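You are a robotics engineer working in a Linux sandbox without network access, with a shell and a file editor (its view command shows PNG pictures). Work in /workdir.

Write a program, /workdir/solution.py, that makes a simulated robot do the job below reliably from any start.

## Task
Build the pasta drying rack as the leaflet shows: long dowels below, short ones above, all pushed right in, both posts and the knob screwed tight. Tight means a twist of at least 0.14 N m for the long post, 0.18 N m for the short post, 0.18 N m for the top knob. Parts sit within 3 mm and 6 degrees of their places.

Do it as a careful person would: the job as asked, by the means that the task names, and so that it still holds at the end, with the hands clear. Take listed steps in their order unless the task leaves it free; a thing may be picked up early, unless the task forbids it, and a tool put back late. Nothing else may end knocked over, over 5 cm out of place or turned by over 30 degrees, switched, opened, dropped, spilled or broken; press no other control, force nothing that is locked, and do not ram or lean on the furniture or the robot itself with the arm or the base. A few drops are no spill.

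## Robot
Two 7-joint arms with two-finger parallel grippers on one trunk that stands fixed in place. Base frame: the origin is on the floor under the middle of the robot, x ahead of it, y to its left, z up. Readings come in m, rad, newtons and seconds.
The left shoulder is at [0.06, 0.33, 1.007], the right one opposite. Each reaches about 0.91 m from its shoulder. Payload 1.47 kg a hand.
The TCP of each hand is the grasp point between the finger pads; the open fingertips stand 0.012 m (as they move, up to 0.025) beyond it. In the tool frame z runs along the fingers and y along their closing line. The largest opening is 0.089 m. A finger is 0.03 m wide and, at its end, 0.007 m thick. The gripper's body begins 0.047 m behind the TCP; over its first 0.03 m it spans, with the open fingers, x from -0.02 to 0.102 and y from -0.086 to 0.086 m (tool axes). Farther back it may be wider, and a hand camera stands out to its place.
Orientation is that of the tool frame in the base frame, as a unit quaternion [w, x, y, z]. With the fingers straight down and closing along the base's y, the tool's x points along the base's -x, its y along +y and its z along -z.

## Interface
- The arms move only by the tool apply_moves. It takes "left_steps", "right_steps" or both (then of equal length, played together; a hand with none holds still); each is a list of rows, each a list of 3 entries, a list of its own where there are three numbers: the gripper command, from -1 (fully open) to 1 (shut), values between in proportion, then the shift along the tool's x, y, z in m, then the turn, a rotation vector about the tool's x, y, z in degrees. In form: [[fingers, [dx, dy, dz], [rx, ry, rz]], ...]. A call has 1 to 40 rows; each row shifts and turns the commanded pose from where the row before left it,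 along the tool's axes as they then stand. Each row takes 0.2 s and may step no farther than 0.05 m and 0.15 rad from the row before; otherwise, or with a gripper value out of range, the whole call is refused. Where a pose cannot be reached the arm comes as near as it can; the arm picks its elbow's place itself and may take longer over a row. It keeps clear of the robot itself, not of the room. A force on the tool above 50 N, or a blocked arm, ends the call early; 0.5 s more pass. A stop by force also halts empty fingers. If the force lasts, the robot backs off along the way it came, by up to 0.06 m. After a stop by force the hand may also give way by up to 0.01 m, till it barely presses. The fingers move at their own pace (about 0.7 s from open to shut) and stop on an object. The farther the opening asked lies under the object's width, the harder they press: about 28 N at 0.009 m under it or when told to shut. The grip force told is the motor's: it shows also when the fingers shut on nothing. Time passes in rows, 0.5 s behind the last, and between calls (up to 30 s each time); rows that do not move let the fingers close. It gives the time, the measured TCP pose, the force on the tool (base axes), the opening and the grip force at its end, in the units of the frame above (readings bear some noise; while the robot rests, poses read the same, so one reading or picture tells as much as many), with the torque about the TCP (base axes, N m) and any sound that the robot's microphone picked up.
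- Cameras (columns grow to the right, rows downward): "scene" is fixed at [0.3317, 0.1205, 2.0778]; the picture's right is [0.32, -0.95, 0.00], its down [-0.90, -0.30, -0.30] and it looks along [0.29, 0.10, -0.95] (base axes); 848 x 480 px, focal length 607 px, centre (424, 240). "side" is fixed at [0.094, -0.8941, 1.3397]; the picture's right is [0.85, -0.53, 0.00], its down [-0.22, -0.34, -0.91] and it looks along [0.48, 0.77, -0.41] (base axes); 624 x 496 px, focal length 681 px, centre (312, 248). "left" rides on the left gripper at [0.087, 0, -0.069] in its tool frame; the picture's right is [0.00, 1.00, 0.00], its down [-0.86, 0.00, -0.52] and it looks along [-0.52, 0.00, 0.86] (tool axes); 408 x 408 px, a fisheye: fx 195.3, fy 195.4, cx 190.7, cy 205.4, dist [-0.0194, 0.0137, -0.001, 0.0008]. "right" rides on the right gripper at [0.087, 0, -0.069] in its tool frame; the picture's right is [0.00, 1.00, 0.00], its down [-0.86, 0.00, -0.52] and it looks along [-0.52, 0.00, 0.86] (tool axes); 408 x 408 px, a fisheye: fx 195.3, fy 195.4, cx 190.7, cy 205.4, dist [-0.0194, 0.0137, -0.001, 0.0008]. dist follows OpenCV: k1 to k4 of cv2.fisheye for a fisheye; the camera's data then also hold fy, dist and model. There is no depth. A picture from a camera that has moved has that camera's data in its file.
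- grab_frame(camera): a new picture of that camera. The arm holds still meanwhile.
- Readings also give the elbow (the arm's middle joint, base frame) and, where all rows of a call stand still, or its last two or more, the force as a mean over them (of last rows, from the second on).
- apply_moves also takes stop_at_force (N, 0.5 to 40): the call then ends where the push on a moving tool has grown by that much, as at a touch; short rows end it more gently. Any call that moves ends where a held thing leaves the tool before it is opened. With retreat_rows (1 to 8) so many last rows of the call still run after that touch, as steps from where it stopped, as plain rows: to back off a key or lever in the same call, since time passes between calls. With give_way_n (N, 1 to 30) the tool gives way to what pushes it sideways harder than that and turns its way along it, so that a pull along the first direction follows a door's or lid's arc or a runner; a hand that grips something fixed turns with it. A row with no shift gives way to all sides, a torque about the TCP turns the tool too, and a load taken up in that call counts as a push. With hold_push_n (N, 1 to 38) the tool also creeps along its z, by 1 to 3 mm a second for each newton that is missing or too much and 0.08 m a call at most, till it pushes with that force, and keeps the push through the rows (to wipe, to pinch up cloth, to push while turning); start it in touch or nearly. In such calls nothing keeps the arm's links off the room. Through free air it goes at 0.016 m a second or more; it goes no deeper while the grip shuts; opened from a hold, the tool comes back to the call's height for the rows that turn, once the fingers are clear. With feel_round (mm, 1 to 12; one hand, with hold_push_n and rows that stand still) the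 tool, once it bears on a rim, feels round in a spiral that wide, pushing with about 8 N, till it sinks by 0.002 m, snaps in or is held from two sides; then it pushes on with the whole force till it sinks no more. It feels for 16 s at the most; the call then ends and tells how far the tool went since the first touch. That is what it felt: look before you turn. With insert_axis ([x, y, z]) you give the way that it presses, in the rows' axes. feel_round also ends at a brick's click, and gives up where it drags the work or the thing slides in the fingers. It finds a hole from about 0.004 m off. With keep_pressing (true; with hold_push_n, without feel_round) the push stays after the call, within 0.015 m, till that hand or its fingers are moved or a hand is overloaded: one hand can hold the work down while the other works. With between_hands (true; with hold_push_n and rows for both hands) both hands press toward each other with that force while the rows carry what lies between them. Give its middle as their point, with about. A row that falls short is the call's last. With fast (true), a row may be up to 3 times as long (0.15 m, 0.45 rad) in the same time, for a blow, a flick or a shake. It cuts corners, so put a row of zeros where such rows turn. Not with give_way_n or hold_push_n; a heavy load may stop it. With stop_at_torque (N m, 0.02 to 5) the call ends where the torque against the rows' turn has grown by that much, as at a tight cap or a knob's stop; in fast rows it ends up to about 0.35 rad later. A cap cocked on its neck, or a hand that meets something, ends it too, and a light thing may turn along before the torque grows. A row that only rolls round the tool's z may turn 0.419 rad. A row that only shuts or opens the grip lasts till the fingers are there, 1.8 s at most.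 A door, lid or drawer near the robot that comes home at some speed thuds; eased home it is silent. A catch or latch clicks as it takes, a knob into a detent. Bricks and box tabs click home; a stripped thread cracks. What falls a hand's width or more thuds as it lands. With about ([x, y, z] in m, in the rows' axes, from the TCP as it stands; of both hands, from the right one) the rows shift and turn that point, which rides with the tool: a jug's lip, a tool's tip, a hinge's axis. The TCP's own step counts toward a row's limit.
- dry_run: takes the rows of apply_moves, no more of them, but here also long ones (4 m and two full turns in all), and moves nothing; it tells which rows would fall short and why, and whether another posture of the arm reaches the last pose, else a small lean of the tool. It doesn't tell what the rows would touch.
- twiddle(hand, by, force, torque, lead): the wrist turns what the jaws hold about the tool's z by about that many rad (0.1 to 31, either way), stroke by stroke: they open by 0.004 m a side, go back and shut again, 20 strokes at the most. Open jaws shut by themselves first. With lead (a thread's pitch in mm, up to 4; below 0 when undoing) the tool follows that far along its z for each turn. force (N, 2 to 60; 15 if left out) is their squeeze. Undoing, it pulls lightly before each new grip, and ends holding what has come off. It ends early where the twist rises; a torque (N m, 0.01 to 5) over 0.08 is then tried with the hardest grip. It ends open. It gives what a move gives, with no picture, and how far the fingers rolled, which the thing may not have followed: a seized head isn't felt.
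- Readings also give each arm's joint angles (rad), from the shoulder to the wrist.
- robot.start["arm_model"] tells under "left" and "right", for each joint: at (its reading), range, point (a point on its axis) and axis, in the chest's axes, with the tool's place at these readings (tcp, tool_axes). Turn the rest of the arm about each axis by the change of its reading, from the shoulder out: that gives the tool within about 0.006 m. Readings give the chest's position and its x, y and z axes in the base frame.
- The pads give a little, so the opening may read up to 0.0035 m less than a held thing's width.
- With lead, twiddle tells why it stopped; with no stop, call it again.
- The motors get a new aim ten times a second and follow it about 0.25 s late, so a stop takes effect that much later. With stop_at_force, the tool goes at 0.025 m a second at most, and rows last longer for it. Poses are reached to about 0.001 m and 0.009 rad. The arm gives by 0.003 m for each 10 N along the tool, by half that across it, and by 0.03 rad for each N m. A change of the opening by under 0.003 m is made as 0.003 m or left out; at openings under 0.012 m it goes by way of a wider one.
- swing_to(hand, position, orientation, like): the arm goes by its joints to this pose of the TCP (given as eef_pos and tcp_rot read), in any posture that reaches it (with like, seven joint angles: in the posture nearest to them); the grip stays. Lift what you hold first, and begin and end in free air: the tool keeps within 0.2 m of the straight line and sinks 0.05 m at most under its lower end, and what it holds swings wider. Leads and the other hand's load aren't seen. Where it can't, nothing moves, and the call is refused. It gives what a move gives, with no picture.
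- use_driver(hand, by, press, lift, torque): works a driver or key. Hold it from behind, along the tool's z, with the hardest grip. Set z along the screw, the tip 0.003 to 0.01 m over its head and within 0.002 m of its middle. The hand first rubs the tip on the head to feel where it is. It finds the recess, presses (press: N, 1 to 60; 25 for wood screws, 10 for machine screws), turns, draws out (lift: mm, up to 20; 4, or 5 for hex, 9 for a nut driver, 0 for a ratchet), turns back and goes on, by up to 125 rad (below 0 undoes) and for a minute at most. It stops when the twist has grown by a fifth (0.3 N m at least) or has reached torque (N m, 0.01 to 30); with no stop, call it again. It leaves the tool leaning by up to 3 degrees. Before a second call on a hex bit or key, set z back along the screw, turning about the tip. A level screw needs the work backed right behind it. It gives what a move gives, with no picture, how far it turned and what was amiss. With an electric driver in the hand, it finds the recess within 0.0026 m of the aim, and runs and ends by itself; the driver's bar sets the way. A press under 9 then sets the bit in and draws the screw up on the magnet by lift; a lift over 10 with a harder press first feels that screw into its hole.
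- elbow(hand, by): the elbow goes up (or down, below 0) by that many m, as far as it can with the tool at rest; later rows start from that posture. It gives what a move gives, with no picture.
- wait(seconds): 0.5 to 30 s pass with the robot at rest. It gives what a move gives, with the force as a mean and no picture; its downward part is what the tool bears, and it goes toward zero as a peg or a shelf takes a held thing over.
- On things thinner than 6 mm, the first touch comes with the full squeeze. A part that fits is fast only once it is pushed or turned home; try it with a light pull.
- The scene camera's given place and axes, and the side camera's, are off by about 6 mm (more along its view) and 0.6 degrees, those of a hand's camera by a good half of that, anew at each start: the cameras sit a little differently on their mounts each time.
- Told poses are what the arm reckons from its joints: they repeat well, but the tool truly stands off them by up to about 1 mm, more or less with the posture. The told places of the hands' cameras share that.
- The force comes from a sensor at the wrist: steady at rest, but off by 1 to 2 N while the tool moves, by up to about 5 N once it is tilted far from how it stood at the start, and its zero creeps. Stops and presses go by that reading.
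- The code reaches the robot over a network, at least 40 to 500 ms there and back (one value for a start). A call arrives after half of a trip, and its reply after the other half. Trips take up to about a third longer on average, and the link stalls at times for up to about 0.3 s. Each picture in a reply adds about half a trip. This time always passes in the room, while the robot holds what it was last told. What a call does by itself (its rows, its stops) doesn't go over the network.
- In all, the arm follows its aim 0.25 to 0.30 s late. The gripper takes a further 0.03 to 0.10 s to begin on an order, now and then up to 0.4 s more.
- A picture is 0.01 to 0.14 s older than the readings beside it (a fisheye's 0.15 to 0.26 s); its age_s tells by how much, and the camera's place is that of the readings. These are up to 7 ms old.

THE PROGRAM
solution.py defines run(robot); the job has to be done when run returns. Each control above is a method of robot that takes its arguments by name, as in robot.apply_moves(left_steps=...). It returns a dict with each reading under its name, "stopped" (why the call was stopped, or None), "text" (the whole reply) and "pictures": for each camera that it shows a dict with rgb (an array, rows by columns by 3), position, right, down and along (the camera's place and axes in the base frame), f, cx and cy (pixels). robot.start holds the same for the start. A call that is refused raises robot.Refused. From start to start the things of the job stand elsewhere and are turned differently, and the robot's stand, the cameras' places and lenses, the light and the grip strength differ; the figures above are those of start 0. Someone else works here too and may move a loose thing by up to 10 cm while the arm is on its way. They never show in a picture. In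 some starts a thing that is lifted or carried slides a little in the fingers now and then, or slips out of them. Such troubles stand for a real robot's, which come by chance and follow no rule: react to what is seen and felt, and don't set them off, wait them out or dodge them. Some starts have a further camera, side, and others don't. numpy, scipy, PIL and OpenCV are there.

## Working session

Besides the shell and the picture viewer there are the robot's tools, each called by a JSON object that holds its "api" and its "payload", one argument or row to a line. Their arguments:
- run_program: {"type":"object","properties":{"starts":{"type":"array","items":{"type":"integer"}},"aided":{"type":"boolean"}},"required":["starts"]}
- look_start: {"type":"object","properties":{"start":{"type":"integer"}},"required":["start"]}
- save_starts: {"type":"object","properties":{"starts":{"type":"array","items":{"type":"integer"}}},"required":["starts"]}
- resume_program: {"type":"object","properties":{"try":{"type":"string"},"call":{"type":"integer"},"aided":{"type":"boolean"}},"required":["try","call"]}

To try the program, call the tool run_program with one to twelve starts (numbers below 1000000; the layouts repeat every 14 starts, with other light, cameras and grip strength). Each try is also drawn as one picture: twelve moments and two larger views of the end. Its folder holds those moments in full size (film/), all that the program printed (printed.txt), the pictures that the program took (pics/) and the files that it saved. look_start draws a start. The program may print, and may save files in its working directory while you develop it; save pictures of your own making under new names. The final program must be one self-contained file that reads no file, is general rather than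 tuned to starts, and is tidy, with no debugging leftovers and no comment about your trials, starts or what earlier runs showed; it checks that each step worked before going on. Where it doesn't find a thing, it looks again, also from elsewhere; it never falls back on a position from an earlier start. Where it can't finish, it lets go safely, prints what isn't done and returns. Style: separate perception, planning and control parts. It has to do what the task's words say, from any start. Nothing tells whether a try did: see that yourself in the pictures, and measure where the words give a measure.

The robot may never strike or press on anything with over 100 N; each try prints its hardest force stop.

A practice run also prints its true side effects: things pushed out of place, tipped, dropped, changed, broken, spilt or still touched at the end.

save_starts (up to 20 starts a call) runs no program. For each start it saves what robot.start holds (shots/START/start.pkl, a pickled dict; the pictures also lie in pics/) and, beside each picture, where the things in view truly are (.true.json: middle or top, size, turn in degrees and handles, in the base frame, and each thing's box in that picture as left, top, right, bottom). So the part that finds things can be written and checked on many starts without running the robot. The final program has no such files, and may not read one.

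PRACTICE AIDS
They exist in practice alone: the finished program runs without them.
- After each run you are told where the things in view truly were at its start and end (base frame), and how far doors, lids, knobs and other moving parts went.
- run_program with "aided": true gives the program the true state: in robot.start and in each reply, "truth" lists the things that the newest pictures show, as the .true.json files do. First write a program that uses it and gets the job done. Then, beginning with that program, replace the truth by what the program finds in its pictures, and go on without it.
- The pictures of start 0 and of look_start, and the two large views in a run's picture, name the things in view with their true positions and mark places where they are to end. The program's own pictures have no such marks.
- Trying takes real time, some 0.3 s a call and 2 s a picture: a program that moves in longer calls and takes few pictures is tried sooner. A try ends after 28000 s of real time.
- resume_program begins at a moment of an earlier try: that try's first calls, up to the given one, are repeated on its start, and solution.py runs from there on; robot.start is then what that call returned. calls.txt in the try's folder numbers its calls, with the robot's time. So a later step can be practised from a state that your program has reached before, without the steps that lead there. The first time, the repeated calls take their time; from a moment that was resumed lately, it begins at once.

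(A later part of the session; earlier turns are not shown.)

View /workdir/view/scenes0.png

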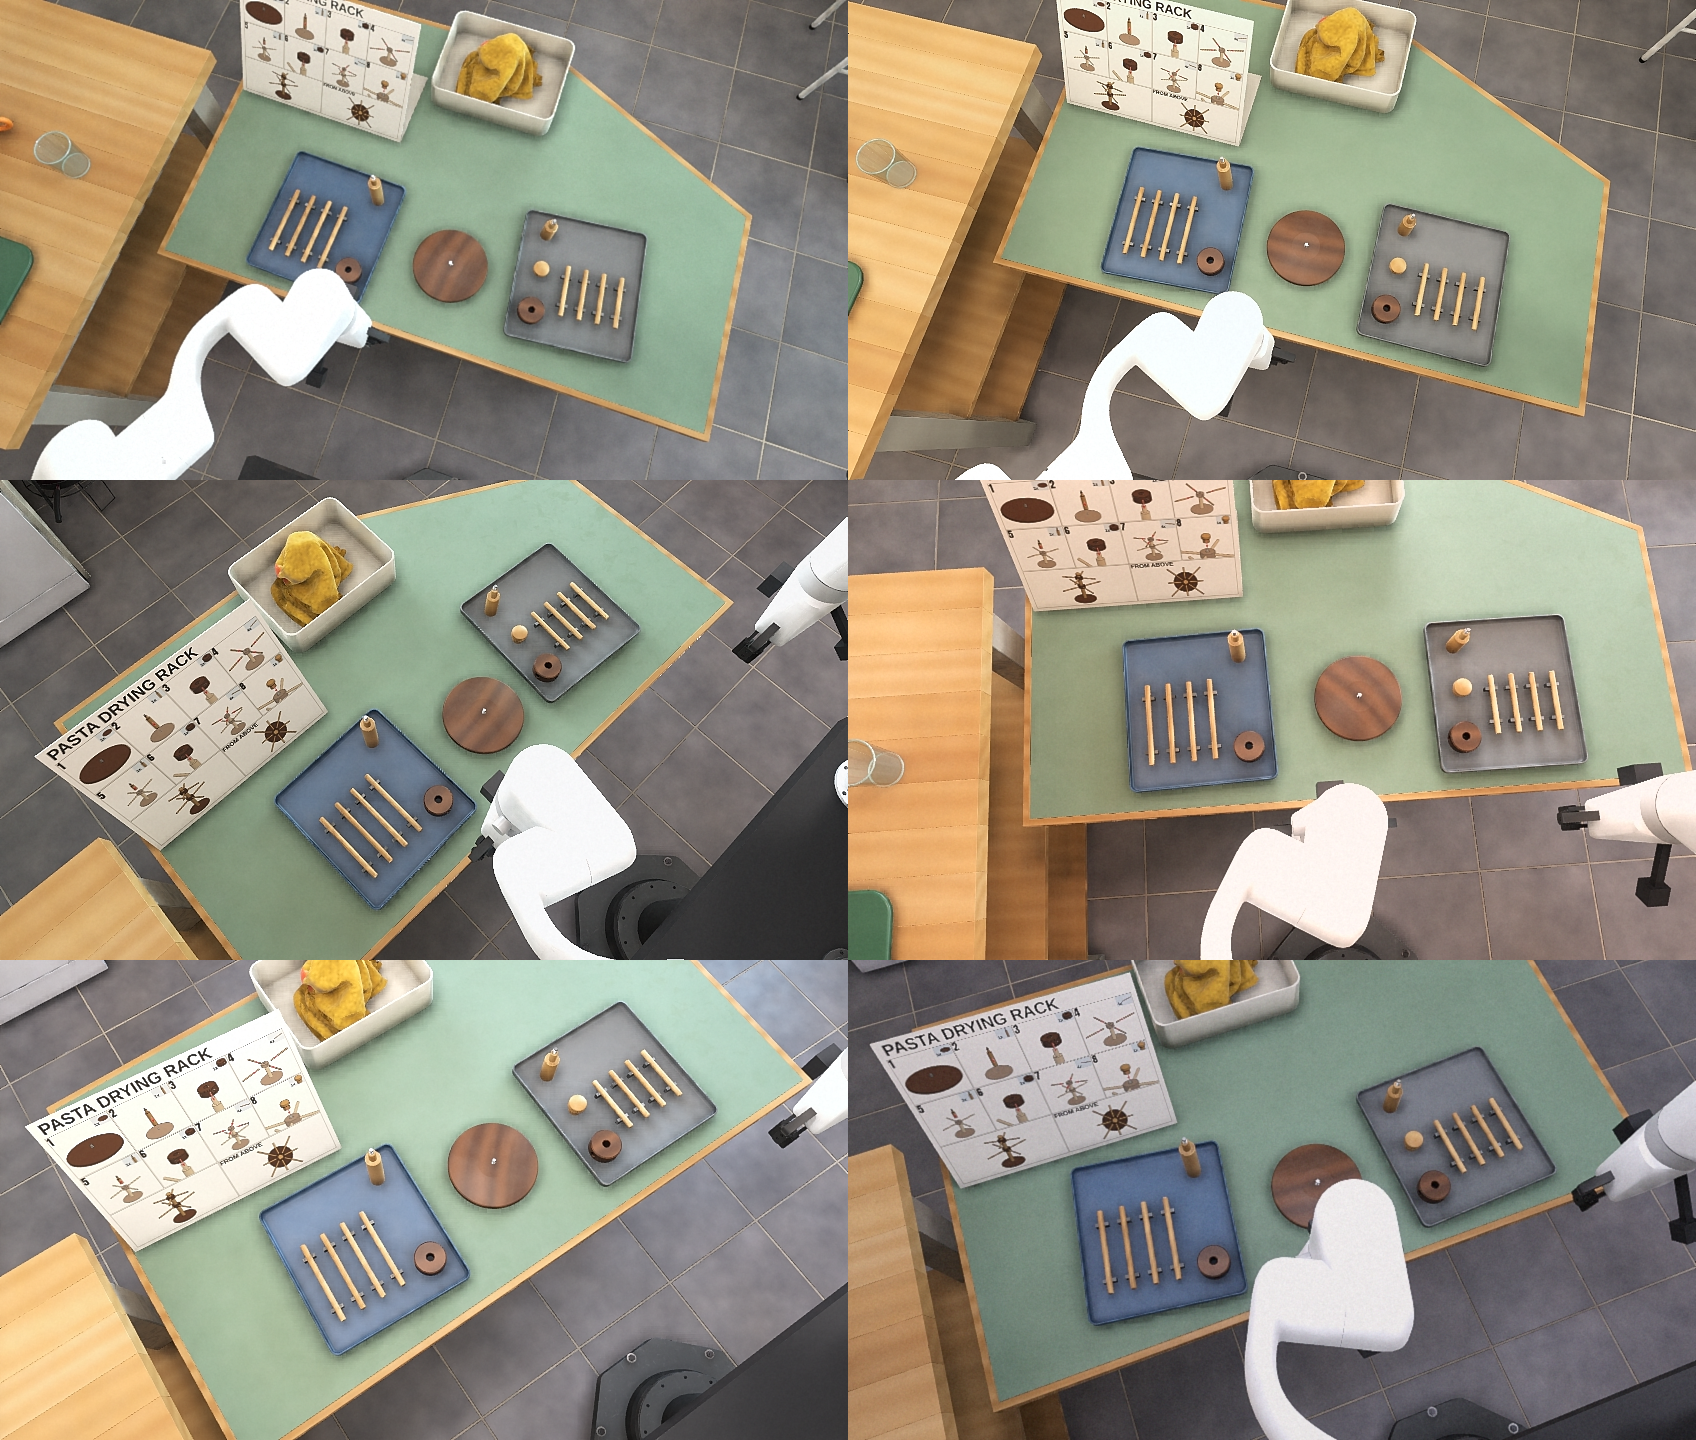

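View /workdir/view/scenes6.png

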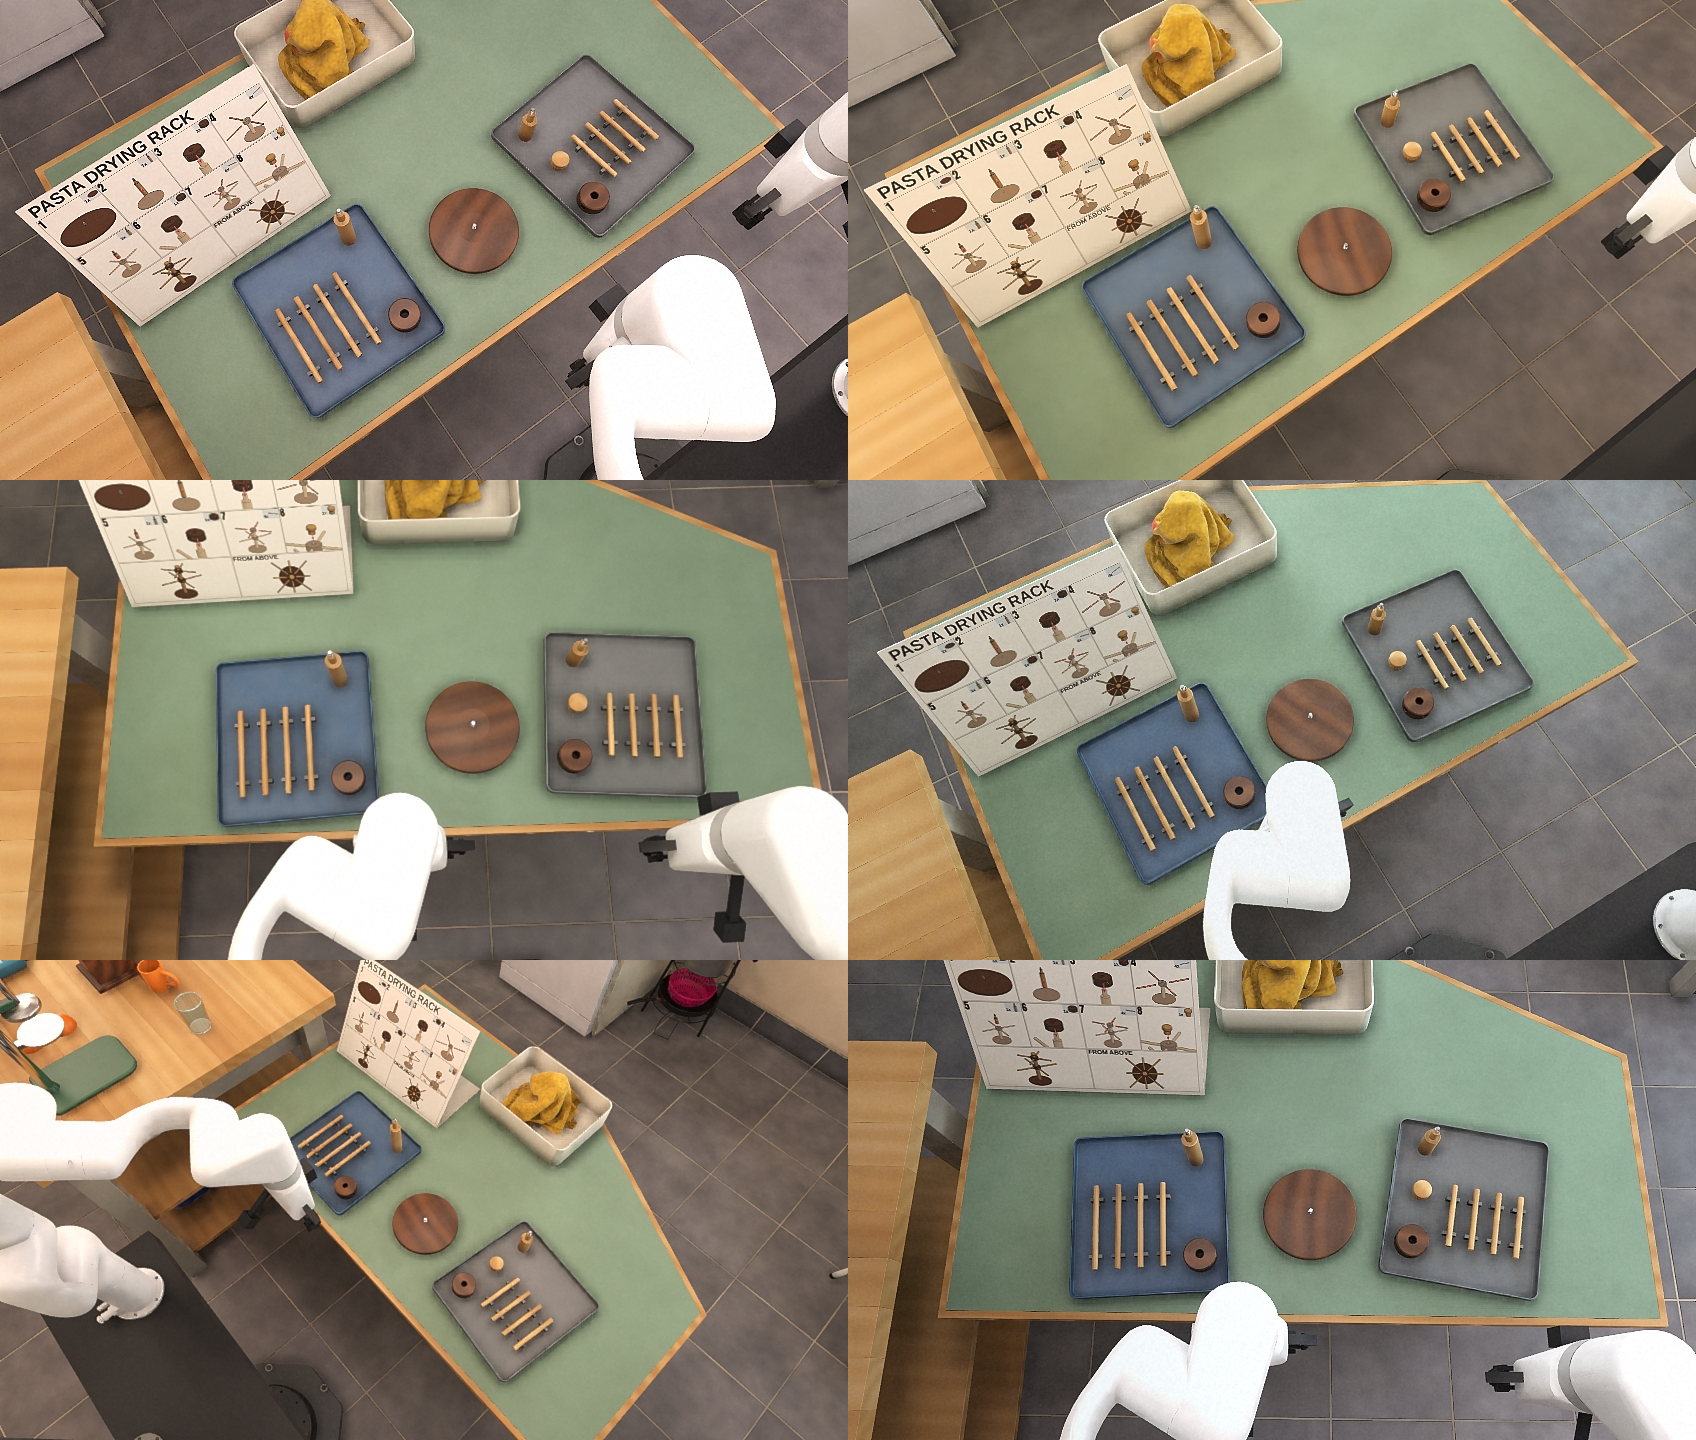

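```bash
cd /workdir; python3 -c "
import pickle,json,cv2
import numpy as np
from PIL import Image
d=pickle.load(open('shots/6/start.pkl','rb'))
im=d['pictures']['scene']['rgb']
src=np.float32([[15,208],[256,66],[330,194],[141,326]])
dst=np.float32([[0,0],[1400,0],[1400,1050],[0,1050]])
H=cv2.getPerspectiveTransform(src,dst)
Image.fromarray(cv2.warpPerspective(im,H,(1400,1050),flags=cv2.INTER_CUBIC)).save('view/leaflet.png')
ims=[pickle.load(open(f'shots/{s}/start.pkl','rb'))['pictures']['side']['rgb'] for s in range(14)]
print([i.shape for i in ims])
for k in range(0,12,6):
    sub=ims[k:k+6]
    m=np.vstack([np.hstack(sub[i:i+3]) for i in range(0,6,3)])
    Image.fromarray(m).save(f'view/sides{k}.png')
"

```

```text
[(496, 624, 3), (496, 624, 3), (496, 624, 3), (496, 624, 3), (496, 624, 3), (496, 624, 3), (496, 624, 3), (496, 624, 3), (496, 624, 3), (496, 624, 3), (496, 624, 3), (496, 624, 3), (496, 624, 3), (496, 624, 3)]
```

View /workdir/view/leaflet.png

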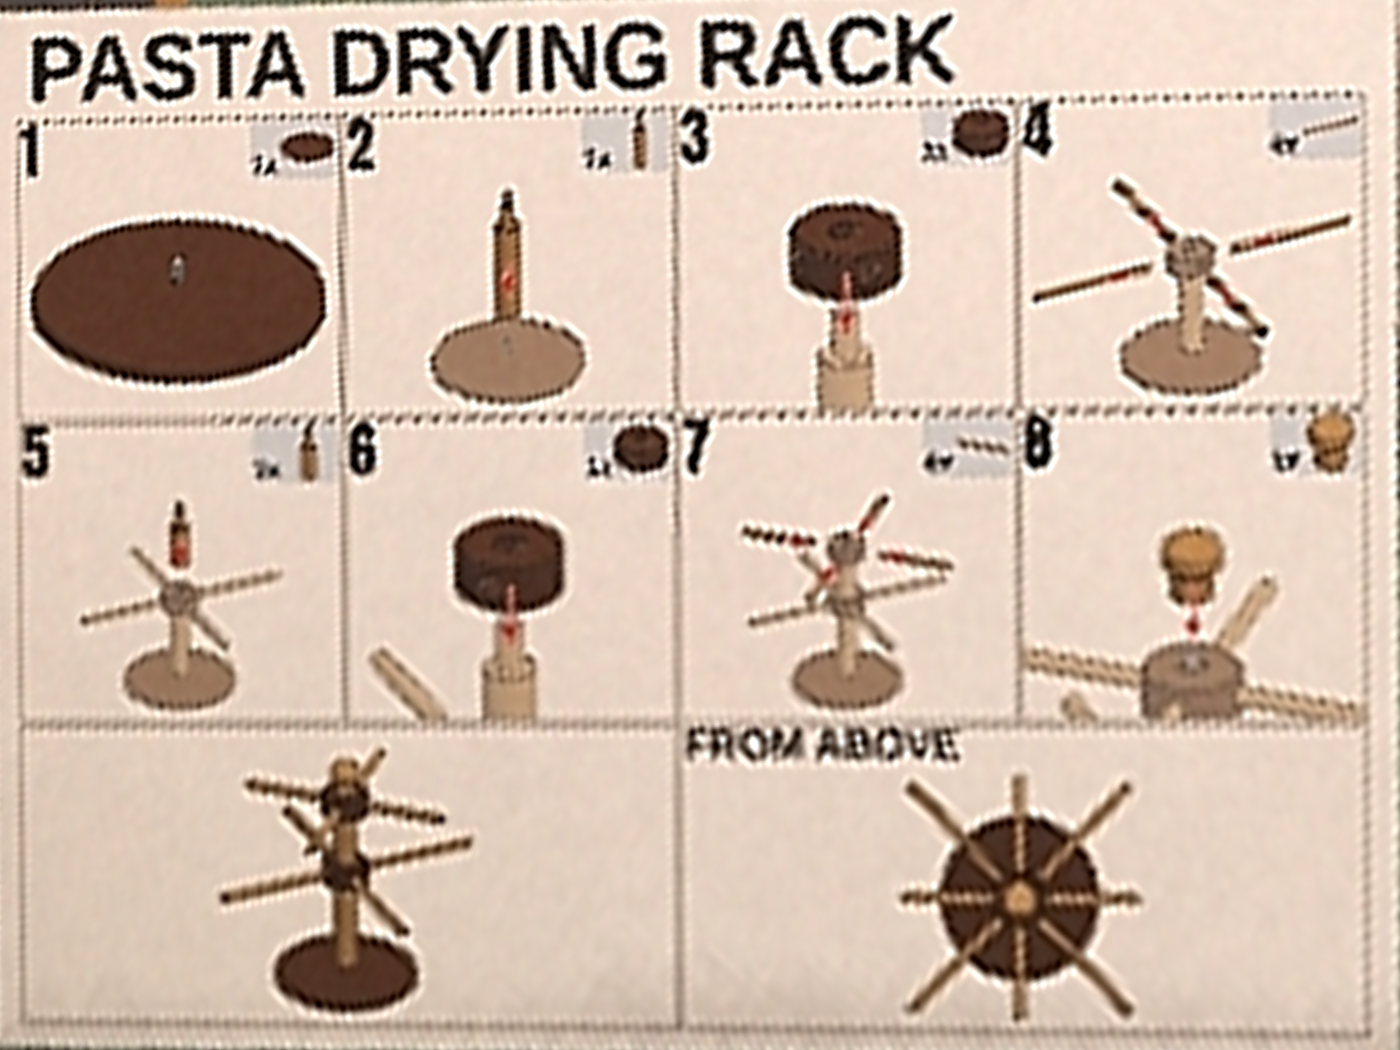

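View /workdir/view/sides0.png

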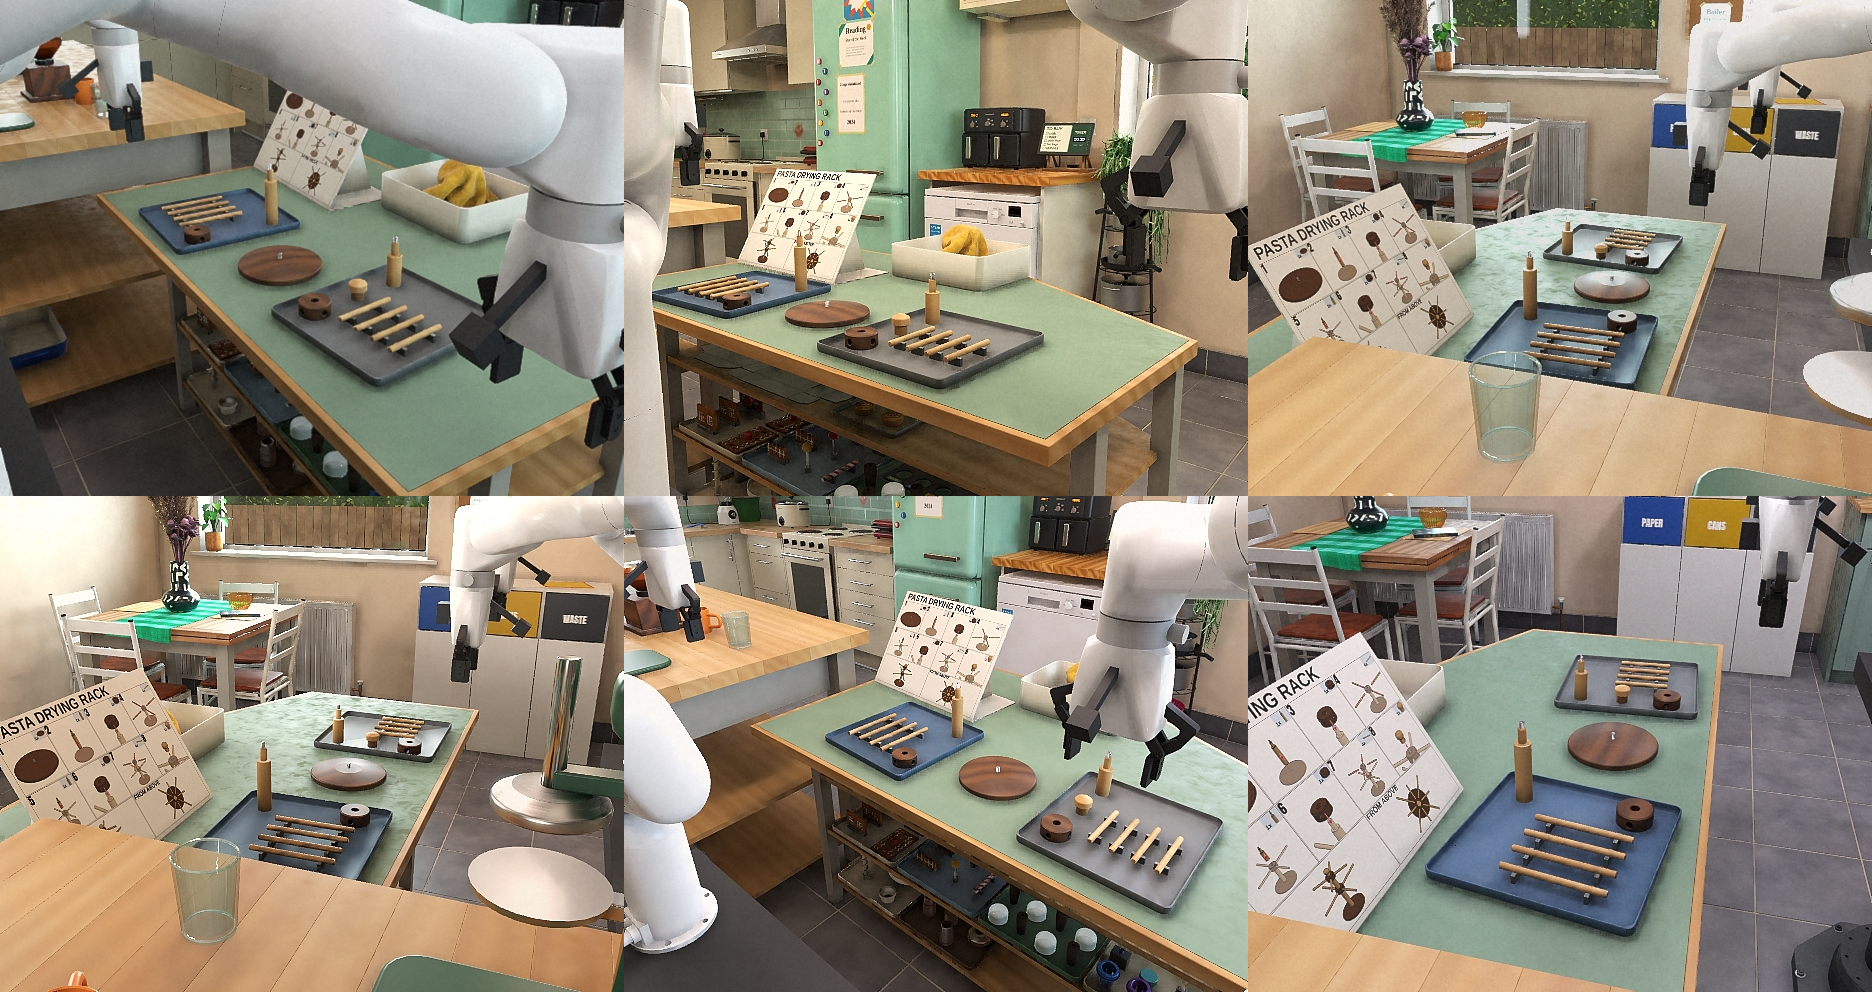

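```bash
mkdir -p /workdir/dev && cd /workdir && cat > dev/base.py <<'EOF'
import numpy as np, cv2, pickle, time
from scipy.spatial.transform import Rotation as Rot

def quat_R(q):
    return Rot.from_quat([q[1], q[2], q[3], q[0]]).as_matrix()
def R_quat(R):
    q = Rot.from_matrix(R).as_quat(); return [float(q[3]), float(q[0]), float(q[1]), float(q[2])]
def Rz(deg): return Rot.from_euler('z', deg, degrees=True).as_matrix()
def Ry(deg): return Rot.from_euler('y', deg, degrees=True).as_matrix()
def Rx(deg): return Rot.from_euler('x', deg, degrees=True).as_matrix()
DOWN = np.diag([-1.0, 1.0, -1.0])
def pose_R(yaw, pitch=0.0):
    """yaw about base z; pitch>0 tips the fingers forward (toward the yaw heading)."""
    return Rz(yaw) @ Ry(-pitch) @ DOWN

class Bot:
    def __init__(s, robot):
        s.r = robot; s.last = robot.start; s.n = 0
        s.cmd = {h: (np.array(robot.start[h+'_eef_pos']), quat_R(robot.start[h+'_tcp_rot'])) for h in ('left','right')}
        s.grip = {'left': -1.0, 'right': -1.0}
    def pose(s, h):
        return np.array(s.last[h+'_eef_pos']), quat_R(s.last[h+'_tcp_rot'])
    def rows(s, h, p1, R1, grip=None, step=0.04, turn=8.0, nmin=1, frm=None):
        p0, R0 = frm if frm is not None else s.pose(h)
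        if R1 is None: R1 = R0
        p1 = np.array(p1, float)
        rv = Rot.from_matrix(R0.T @ R1).as_rotvec()
        n = max(nmin, int(np.ceil(np.linalg.norm(p1-p0)/step)), int(np.ceil(np.degrees(np.linalg.norm(rv))/turn)))
        g = s.grip[h] if grip is None else grip
        out = []
        for i in range(n):
            Ri = R0 @ Rot.from_rotvec(rv*i/n).as_matrix()
            out.append([g, (Ri.T @ (p1-p0)/n).tolist(), np.degrees(rv/n).tolist()])
        return out
    def do(s, name, **kw):
        r = getattr(s.r, name)(**kw)
        if 'left_eef_pos' in r: s.last = r
        return r
    def move(s, h, p, R=None, grip=None, step=0.04, turn=8.0, nmin=1, **kw):
        rows = s.rows(h, p, R, grip, step, turn, nmin)
        if grip is not None: s.grip[h] = grip
        for i in range(0, len(rows), 40):
            r = s.do('apply_moves', **{h+'_steps': rows[i:i+40]}, **kw)
        p1, R1 = s.pose(h)
        print(f"move {h} t={r['time']:.1f} err={np.round((p1-p)*1000,1)} F={r[h+'_contact_force']} T={r[h+'_ft_torque']} w={r[h+'_grip_width']} stop={r['stopped']} q={r[h+'_joint angles']}")
        return r
    def snap(s, cam, tag):
        r = s.r.grab_frame(camera=cam)
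        pickle.dump({'pic': r['pictures'][cam], 'state': {k:v for k,v in s.last.items() if k not in ('pictures',)}, 'truth': r.get('truth')}, open(f'{tag}.pkl','wb'))
        return r
EOF
cat > dev/e1.py <<'EOF'
def run(robot):
    b = Bot(robot)
    T = robot.start['truth']
    print(T if isinstance(T, list) else T.keys())
    def get(n, i=0): return np.array([t for t in T if t['name']==n][i]['centre'])
    foot = get('drying rack foot'); lp = get('long post'); hub = get('hub')
    r = b.move('left', [foot[0]-0.03, foot[1], 0.86], pose_R(0))
    print(r['text']); print(r.keys(), r['pictures'].keys())
    r = b.snap('left','a0'); print(r['text']); print(r.keys())
    b.move('left', [foot[0], foot[1], 0.80], pose_R(0)); b.snap('left','a1')
    b.move('left', [foot[0], foot[1], 0.93], pose_R(0))
    b.move('left', [lp[0], lp[1], 0.93], pose_R(0)); b.snap('left','a2')
    b.move('left', [lp[0], lp[1], 0.87], pose_R(0)); b.snap('left','a3')
    b.move('left', [lp[0], lp[1], 0.93], pose_R(0))
    b.move('left', [hub[0], hub[1], 0.93], pose_R(0))
    b.move('left', [hub[0], hub[1], 0.80], pose_R(0)); b.snap('left','a4')
    b.move('left', [hub[0]-0.03, hub[1], 0.80], pose_R(0, 30)); b.snap('left','a5')
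    b.move('left', [hub[0]+0.03, hub[1]+0.12, 0.83], pose_R(0, 0)); b.snap('left','a6')
    b.move('left', [0.5, 0.45, 1.0], pose_R(0, 0))
    kn = get('top knob'); sp = get('short post')
    b.move('right', [kn[0]-0.05, kn[1]-0.02, 0.93], pose_R(0)); b.snap('right','a7')
    b.move('right', [kn[0], kn[1], 0.81], pose_R(0)); b.snap('right','a8')
    b.move('right', [kn[0], kn[1], 0.88], pose_R(0))
    b.move('right', [sp[0]-0.02, sp[1], 0.87], pose_R(0,20)); b.snap('right','a9')
EOF
cat dev/base.py dev/e1.py > solution.py
```

```text
(no output)
```

{"api": "run_program", "payload": {
  "starts": [3],
  "aided": true
}}

```text
start 3: the program ran to its end; ended at 32 s after 25 calls; force stops 0; side effects: none; picture: runs/002_start3/film.png
truly, at the start (base frame, m): drying rack foot middle [0.703, -0.012, 0.757], turned 43.0 degrees; hub middle [0.62, 0.205, 0.758], turned -88.0 degrees; long dowel middle [0.678, 0.272, 0.761], turned -88.0 degrees; long dowel middle [0.677, 0.312, 0.761], turned -88.0 degrees; long dowel middle [0.676, 0.352, 0.761], turned -88.0 degrees; long dowel middle [0.675, 0.392, 0.761], turned -88.0 degrees; hub middle [0.61, -0.205, 0.758], turned -90.0 degrees; short dowel middle [0.67, -0.27, 0.761], turned -90.0 degrees; short dowel middle [0.67, -0.31, 0.761], turned -90.0 degrees; short dowel middle [0.67, -0.35, 0.761], turned -90.0 degrees; short dowel middle [0.67, -0.39, 0.761], turned -90.0 degrees; long post middle [0.805, 0.216, 0.816], turned -88.0 degrees; short post middle [0.795, -0.21, 0.795], turned -90.0 degrees; top knob middle [0.705, -0.21, 0.763], turned -90.0 degrees; grey rack tray middle [0.695, -0.295, 0.749], turned -90.0 degrees; blue rack tray middle [0.702, 0.298, 0.749], turned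 -88.0 degrees
truly, at the end (base frame, m): drying rack foot middle [0.703, -0.012, 0.757], turned 43.0 degrees; hub middle [0.62, 0.205, 0.758], turned -88.0 degrees; long dowel middle [0.678, 0.272, 0.761], turned -88.0 degrees; long dowel middle [0.677, 0.312, 0.761], turned -88.0 degrees; long dowel middle [0.676, 0.352, 0.761], turned -88.0 degrees; long dowel middle [0.675, 0.392, 0.761], turned -88.0 degrees; hub middle [0.61, -0.205, 0.758], turned -90.0 degrees; short dowel middle [0.67, -0.27, 0.761], turned -90.0 degrees; short dowel middle [0.67, -0.31, 0.761], turned -90.0 degrees; short dowel middle [0.67, -0.35, 0.761], turned -90.0 degrees; short dowel middle [0.67, -0.39, 0.761], turned -90.0 degrees; long post middle [0.805, 0.216, 0.816], turned -88.0 degrees; short post middle [0.795, -0.21, 0.795], turned -90.0 degrees; top knob middle [0.705, -0.21, 0.763], turned -90.0 degrees; grey rack tray middle [0.695, -0.295, 0.749], turned -90.0 degrees; blue rack tray middle [0.702, 0.298, 0.749], turned -88.0 degrees
_elbow', 'right_eef_pos', 'right_tcp_rot', 'right_contact_force', 'right_ft_torque', 'right_grip_width', 'right_finger_force', 'right_joint angles', 'right_elbow', "left joints allow a turn about the tool's z of", 'chest position', 'chest axes', 'truth', 'pictures']) dict_keys([])
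taken
dict_keys(['stopped', 'text', 'taken', 'truth', 'pictures'])
move left t=4.3 err=[-1.8  0.5  1.6] F=[0.0, -0.1, 0.1] T=[0.01, -0.01, 0.0] w=0.0889 stop=None q=[0.476, 1.319, 0.059, 0.422, -0.056, 1.389, -2.641]
move left t=5.6 err=[  -2.     0.7 -128.9] F=[-0.1, 0.1, -0.3] T=[-0.01, -0.02, 0.0] w=0.0889 stop=None q=[0.476, 1.318, 0.059, 0.424, -0.056, 1.389, -2.641]
move left t=7.2 err=[ -75.9 -160.   -91. ] F=[-0.1, 0.1, 0.0] T=[0.0, -0.03, -0.01] w=0.0889 stop=None q=[0.382, 1.318, 0.04, 0.319, -0.037, 1.492, -2.745]
move left t=9.4 err=[ -67.9 -138.1  -27.8] F=[0.0, 0.0, 0.0] T=[0.0, -0.01, -0.01] w=0.0889 stop=None q=[0.347, 1.267, 0.038, 0.401, -0.037, 1.461, -2.777]
move left t=11.5 err=[ -66.7 -133.7  -85.8] F=[-0.2, -0.2, 0.1] T=[0.03, -0.04, -0.01] w=0.0889 stop=None q=[0.346, 1.215, 0.016, 0.494, -0.014, 1.422, -2.787]
move left t=13.6 err=[-1.2 -0.5  0.5] F=[0.1, 0.2, 0.5] T=[-0.03, 0.0, -0.01] w=0.0889 stop=None q=[0.204, 0.372, 0.021, 1.663, -0.01, 1.105, -2.913]
move left t=15.1 err=[0.4 0.  0.8] F=[0.4, -0.1, 0.2] T=[-0.01, 0.05, 0.0] w=0.0889 stop=None q=[0.223, 0.552, -0.003, 1.785, 0.0, 0.808, -2.923]
move left t=17.1 err=[ 0.3  0.5 -0.7] F=[0.0, 0.5, 0.4] T=[-0.05, -0.03, -0.03] w=0.0889 stop=None q=[0.651, 0.394, -0.449, 2.363, -0.344, -0.093, -2.517]
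move left t=19.8 err=[-0.8 -1.3 -1. ] F=[-0.1, -0.1, 0.0] T=[0.01, -0.02, 0.0] w=0.0889 stop=None q=[-0.136, 0.553, 0.175, 1.702, -0.113, 0.894, -3.061]
move left t=22.5 err=[ 0.2 -0.2  1.2] F=[0.0, 0.6, -0.1] T=[-0.07, 0.0, -0.01] w=0.0889 stop=None q=[-1.871, 0.447, 1.805, 1.993, -0.45, 1.288, -3.046]
move right t=24.7 err=[0.3 0.3 0.1] F=[0.3, 0.8, 0.5] T=[-0.12, 0.02, -0.01] w=0.0889 stop=None q=[2.505, -0.881, -1.892, 1.442, -0.834, 1.412, -2.519]
move right t=27.4 err=[ 0.8 -1.1  0.4] F=[-0.1, 0.1, 0.3] T=[-0.01, -0.01, -0.01] w=0.0889 stop=None q=[2.704, -1.136, -2.051, 1.26, -0.993, 1.295, -2.503]
move right t=29.7 err=[-0.3  0.3 -0.4] F=[0.1, -0.1, 0.4] T=[0.02, 0.01, 0.0] w=0.0889 stop=None q=[2.717, -1.042, -2.019, 1.197, -0.904, 1.401, -2.553]
move right t=31.1 err=[ 0.2  0.2 -0.2] F=[0.0, 0.4, 0.5] T=[-0.04, 0.02, -0.01] w=0.0889 stop=None q=[2.693, -1.059, -2.072, 1.286, -1.15, 1.031, -2.433]
```

```bash
cd /workdir; ls runs/002_start3 runs/002_start3/*/ | head -70; head -c 5000 runs/002_start3/printed.txt | tail -c 3500; cat runs/002_start3/calls.txt | cut -c1-200 | head
```

```text
runs/002_start3:
a0.pkl
a1.pkl
a2.pkl
a3.pkl
a4.pkl
a5.pkl
a6.pkl
a7.pkl
a8.pkl
a9.pkl
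calls.txt
film
film.png
pics
printed.txt
solution.py

runs/002_start3/film/:
00_0s.png
01_6s.png
02_6s.png
03_12s.png
04_12s.png
05_17s.png
06_17s.png
07_23s.png
08_23s.png
09_28s.png
10_28s.png
11_32s.png

runs/002_start3/pics/:
000_left.json
000_left.png
000_right.json
000_right.png
000_scene.json
000_scene.png
000_side.json
000_side.png
002_left.json
002_left.png
004_left.json
004_left.png
008_left.json
008_left.png
010_left.json
010_left.png
015_left.json
015_left.png
018_left.json
018_left.png
020_left.json
020_left.png
024_right.json
024_right.png
026_right.json
026_right.png
030_right.json
030_right.png
w': -90.0, 'tilt': 90, 'foot_top_z': [0.756, 0.766]}, {'name': 'long post', 'centre': [0.805, 0.216, 0.816], 'size': [0.028, 0.028, 0.143], 'yaw': -88.0, 'tilt': 0, 'foot_top_z': [0.745, 0.888]}, {'name': 'short post', 'centre': [0.795, -0.21, 0.795], 'size': [0.028, 0.028, 0.1], 'yaw': -90.0, 'tilt': 0, 'foot_top_z': [0.745, 0.845]}, {'name': 'top knob', 'centre': [0.705, -0.21, 0.763], 'size': [0.034, 0.034, 0.036], 'yaw': -90.0, 'tilt': 0, 'foot_top_z': [0.745, 0.781]}, {'name': 'grey rack tray', 'centre': [0.695, -0.295, 0.749], 'size': [0.28, 0.3, 0.018], 'yaw': -90.0, 'tilt': 0, 'foot_top_z': [0.74, 0.758]}, {'name': 'blue rack tray', 'centre': [0.702, 0.298, 0.749], 'size': [0.28, 0.3, 0.018], 'yaw': -88.0, 'tilt': 0, 'foot_top_z': [0.74, 0.758]}]
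move left t=2.4 err=[ 0.1  0.1 -1.1] F=[0.0, -0.1, -0.4] T=[0.0, 0.0, -0.01] w=0.0889 stop=None q=[0.482, 1.007, 0.059, 0.824, -0.051, 1.314, -2.615]
time: 2.4
left_eef_pos: [0.6731, -0.0119, 0.8589]
left_tcp_rot: [-0.002, 0.001, 1.0, 0.001]
left_contact_force: [0.0, -0.1, -0.4]
left_ft_torque: [0.0, 0.0, -0.01]
left_grip_width: 0.0889
left_finger_force: 0.1
left_joint angles: [0.482, 1.007, 0.059, 0.824, -0.051, 1.314, -2.615]
left_elbow: [0.3032, 0.199, 1.1191]
right_eef_pos: [0.4423, -0.2648, 1.086]
right_tcp_rot: [0.0, -0.001, 1.0, -0.001]
right_contact_force: [-0.1, 0.3, 0.0]
right_ft_torque: [-0.04, -0.01, 0.0]
right_grip_width: 0.0889
right_finger_force: 0.2
right_joint angles: [1.592, -0.754, -0.958, 1.969, -0.599, 1.651, -2.412]
right_elbow: [0.1071, -0.508, 1.241]
left joints allow a turn about the tool's z of: [0.524, -5.934]
chest position: [-0.0001, -0.0, 1.007]
chest axes: [[1.0, 0.0, 0.0], [0.0, 1.0, 0.0], [0.0, 0.0, 1.0]]
dict_keys(['stopped', 'text', 'time', 'left_eef_pos', 'left_tcp_rot', 'left_contact_force', 'left_ft_torque', 'left_grip_width', 'left_finger_force', 'left_joint angles', 'left_elbow', 'right_eef_pos', 'right_tcp_rot', 'right_contact_force', 'right_ft_torque', 'right_grip_width', 'right_finger_force', 'right_joint angles', 'right_elbow', "left joints allow a turn about the tool's z of", 'chest position', 'chest axes', 'truth', 'pictures']) dict_keys([])
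taken
dict_keys(['stopped', 'text', 'taken', 'truth', 'pictures'])
move left t=4.3 err=[-1.8  0.5  1.6] F=[0.0, -0.1, 0.1] T=[0.01, -0.01, 0.0] w=0.0889 stop=None q=[0.476, 1.319, 0.059, 0.422, -0.056, 1.389, -2.641]
move left t=5.6 err=[  -2.     0.7 -128.9] F=[-0.1, 0.1, -0.3] T=[-0.01, -0.02, 0.0] w=0.0889 stop=None q=[0.476, 1.318, 0.059, 0.424, -0.056, 1.389, -2.641]
move left t=7.2 err=[ -75.9 -160.   -91. ] F=[-0.1, 0.1, 0.0] T=[0.0, -0.03, -0.01] w=0.0889 stop=None q=[0.382, 1.318, 0.04, 0.319, -0.037, 1.492, -2.745]
move left t=9.4 err=[ -67.9 -138.1  -27.8] F=[0.0, 0.0, 0.0] T=[0.0, -0.01, -0.01] w=0.0889 stop=None q=[0.347, 1.267, 0.038, 0.401, -0.037, 1.461, -2.777]
move left t=11.5 err=[ -66.7 -133.7  -85.8] F=[-0.2, -0.2, 0.1] T=[0.03, -0.04, -0.01] w=0.0889 stop=None q=[0.346, 1.215, 0.016, 0.494, -0.014, 1.422, -2.787]
move left t=13.6 err=[-1.2 -0.5  0.5] F=[0.1, 0.2, 0.5] T=[-0.03, 0.0, -0.01] w=0.0889 stop=None q=[0.204, 0.372, 0.021, 1.663, -0.01, 1.105, -2.913]
move left t=15.1 err=[0.4 0.  0.8] F=[0.4, -0.1, 0.2] T=[-0.01, 0.05, 0.0] w=0.0889 stop=None q=[0.223, 0.552, -0.003, 1.785, 0.0, 0.808, -2.923]
move left t=17.1 err=[ 0.3  0.5 -0.7] F=[0.0, 0.5, 0.4] T=[-0.05, -0.03, -0.03] w=0.0889 stop=None q=[0.651, 0.394, -0.449, 2.363, -0.344, -0.093, -2.517]
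move left t=19.8 err=[-0.8 1 2.4 s apply_moves
2 2.7 s grab_frame
3 4.3 s apply_moves
4 4.5 s grab_frame
5 5.6 s apply_moves
6 7.2 s apply_moves
7 7.4 s grab_frame
8 9.4 s apply_moves
9 9.7 s grab_frame
10 11.5 s apply_moves
```

View /workdir/runs/002_start3/film.png

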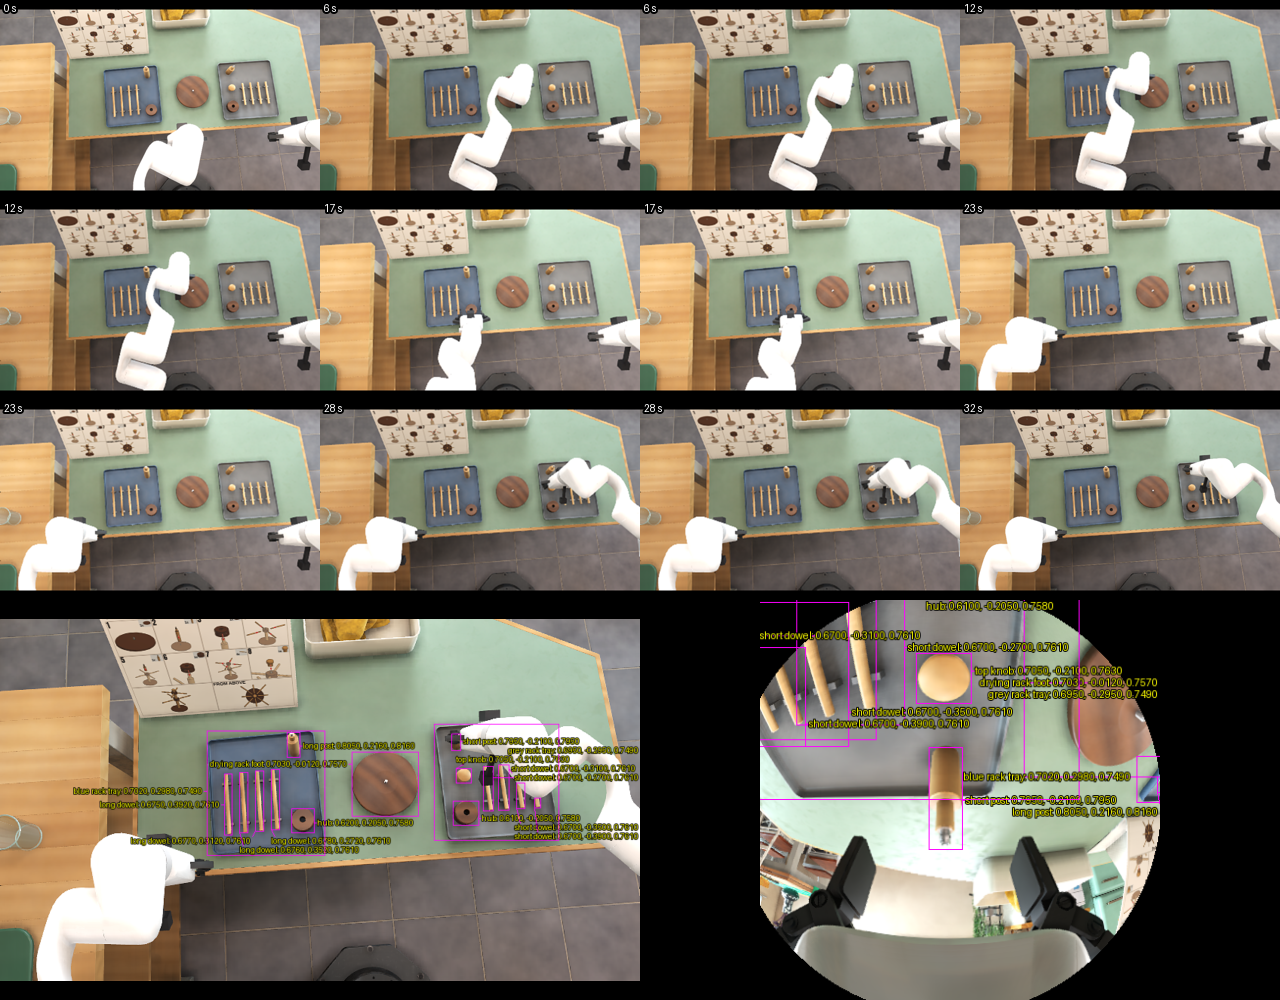

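```bash
cd /workdir; cat > dev/mont.py <<'EOF'
import sys, glob, numpy as np, cv2
from PIL import Image, ImageDraw
def mont(files, out, cols=3, scale=1.5, rot=True, crop=None):
    ims=[]
    for f in files:
        im=Image.open(f).convert('RGB')
        if crop: im=im.crop(crop)
        if rot and ('left' in f or 'right' in f): im=im.rotate(180)
        im=im.resize((int(im.width*scale),int(im.height*scale)),Image.BICUBIC)
        ImageDraw.Draw(im).text((3,3),f.split('/')[-1],fill=(255,255,0))
        ims.append(im)
    w=max(i.width for i in ims);h=max(i.height for i in ims)
    rows=(len(ims)+cols-1)//cols
    M=Image.new('RGB',(w*cols,h*rows))
    for k,i in enumerate(ims): M.paste(i,((k%cols)*w,(k//cols)*h))
    M.save(out)
if __name__=='__main__':
    import argparse
    ap=argparse.ArgumentParser(); ap.add_argument('files',nargs='+'); ap.add_argument('-o',default='view/m.png'); ap.add_argument('-c',type=int,default=3); ap.add_argument('-s',type=float,default=1.5); ap.add_argument('--crop',type=int,nargs=4)
    a=ap.parse_args(); mont(a.files,a.o,a.c,a.s,crop=a.crop)
EOF
P=runs/002_start3/pics; python3 dev/mont.py $P/004_left.png $P/010_left.png $P/015_left.png $P/018_left.png $P/020_left.png $P/026_right.png -s 1.5
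```

```text
(no output)
```

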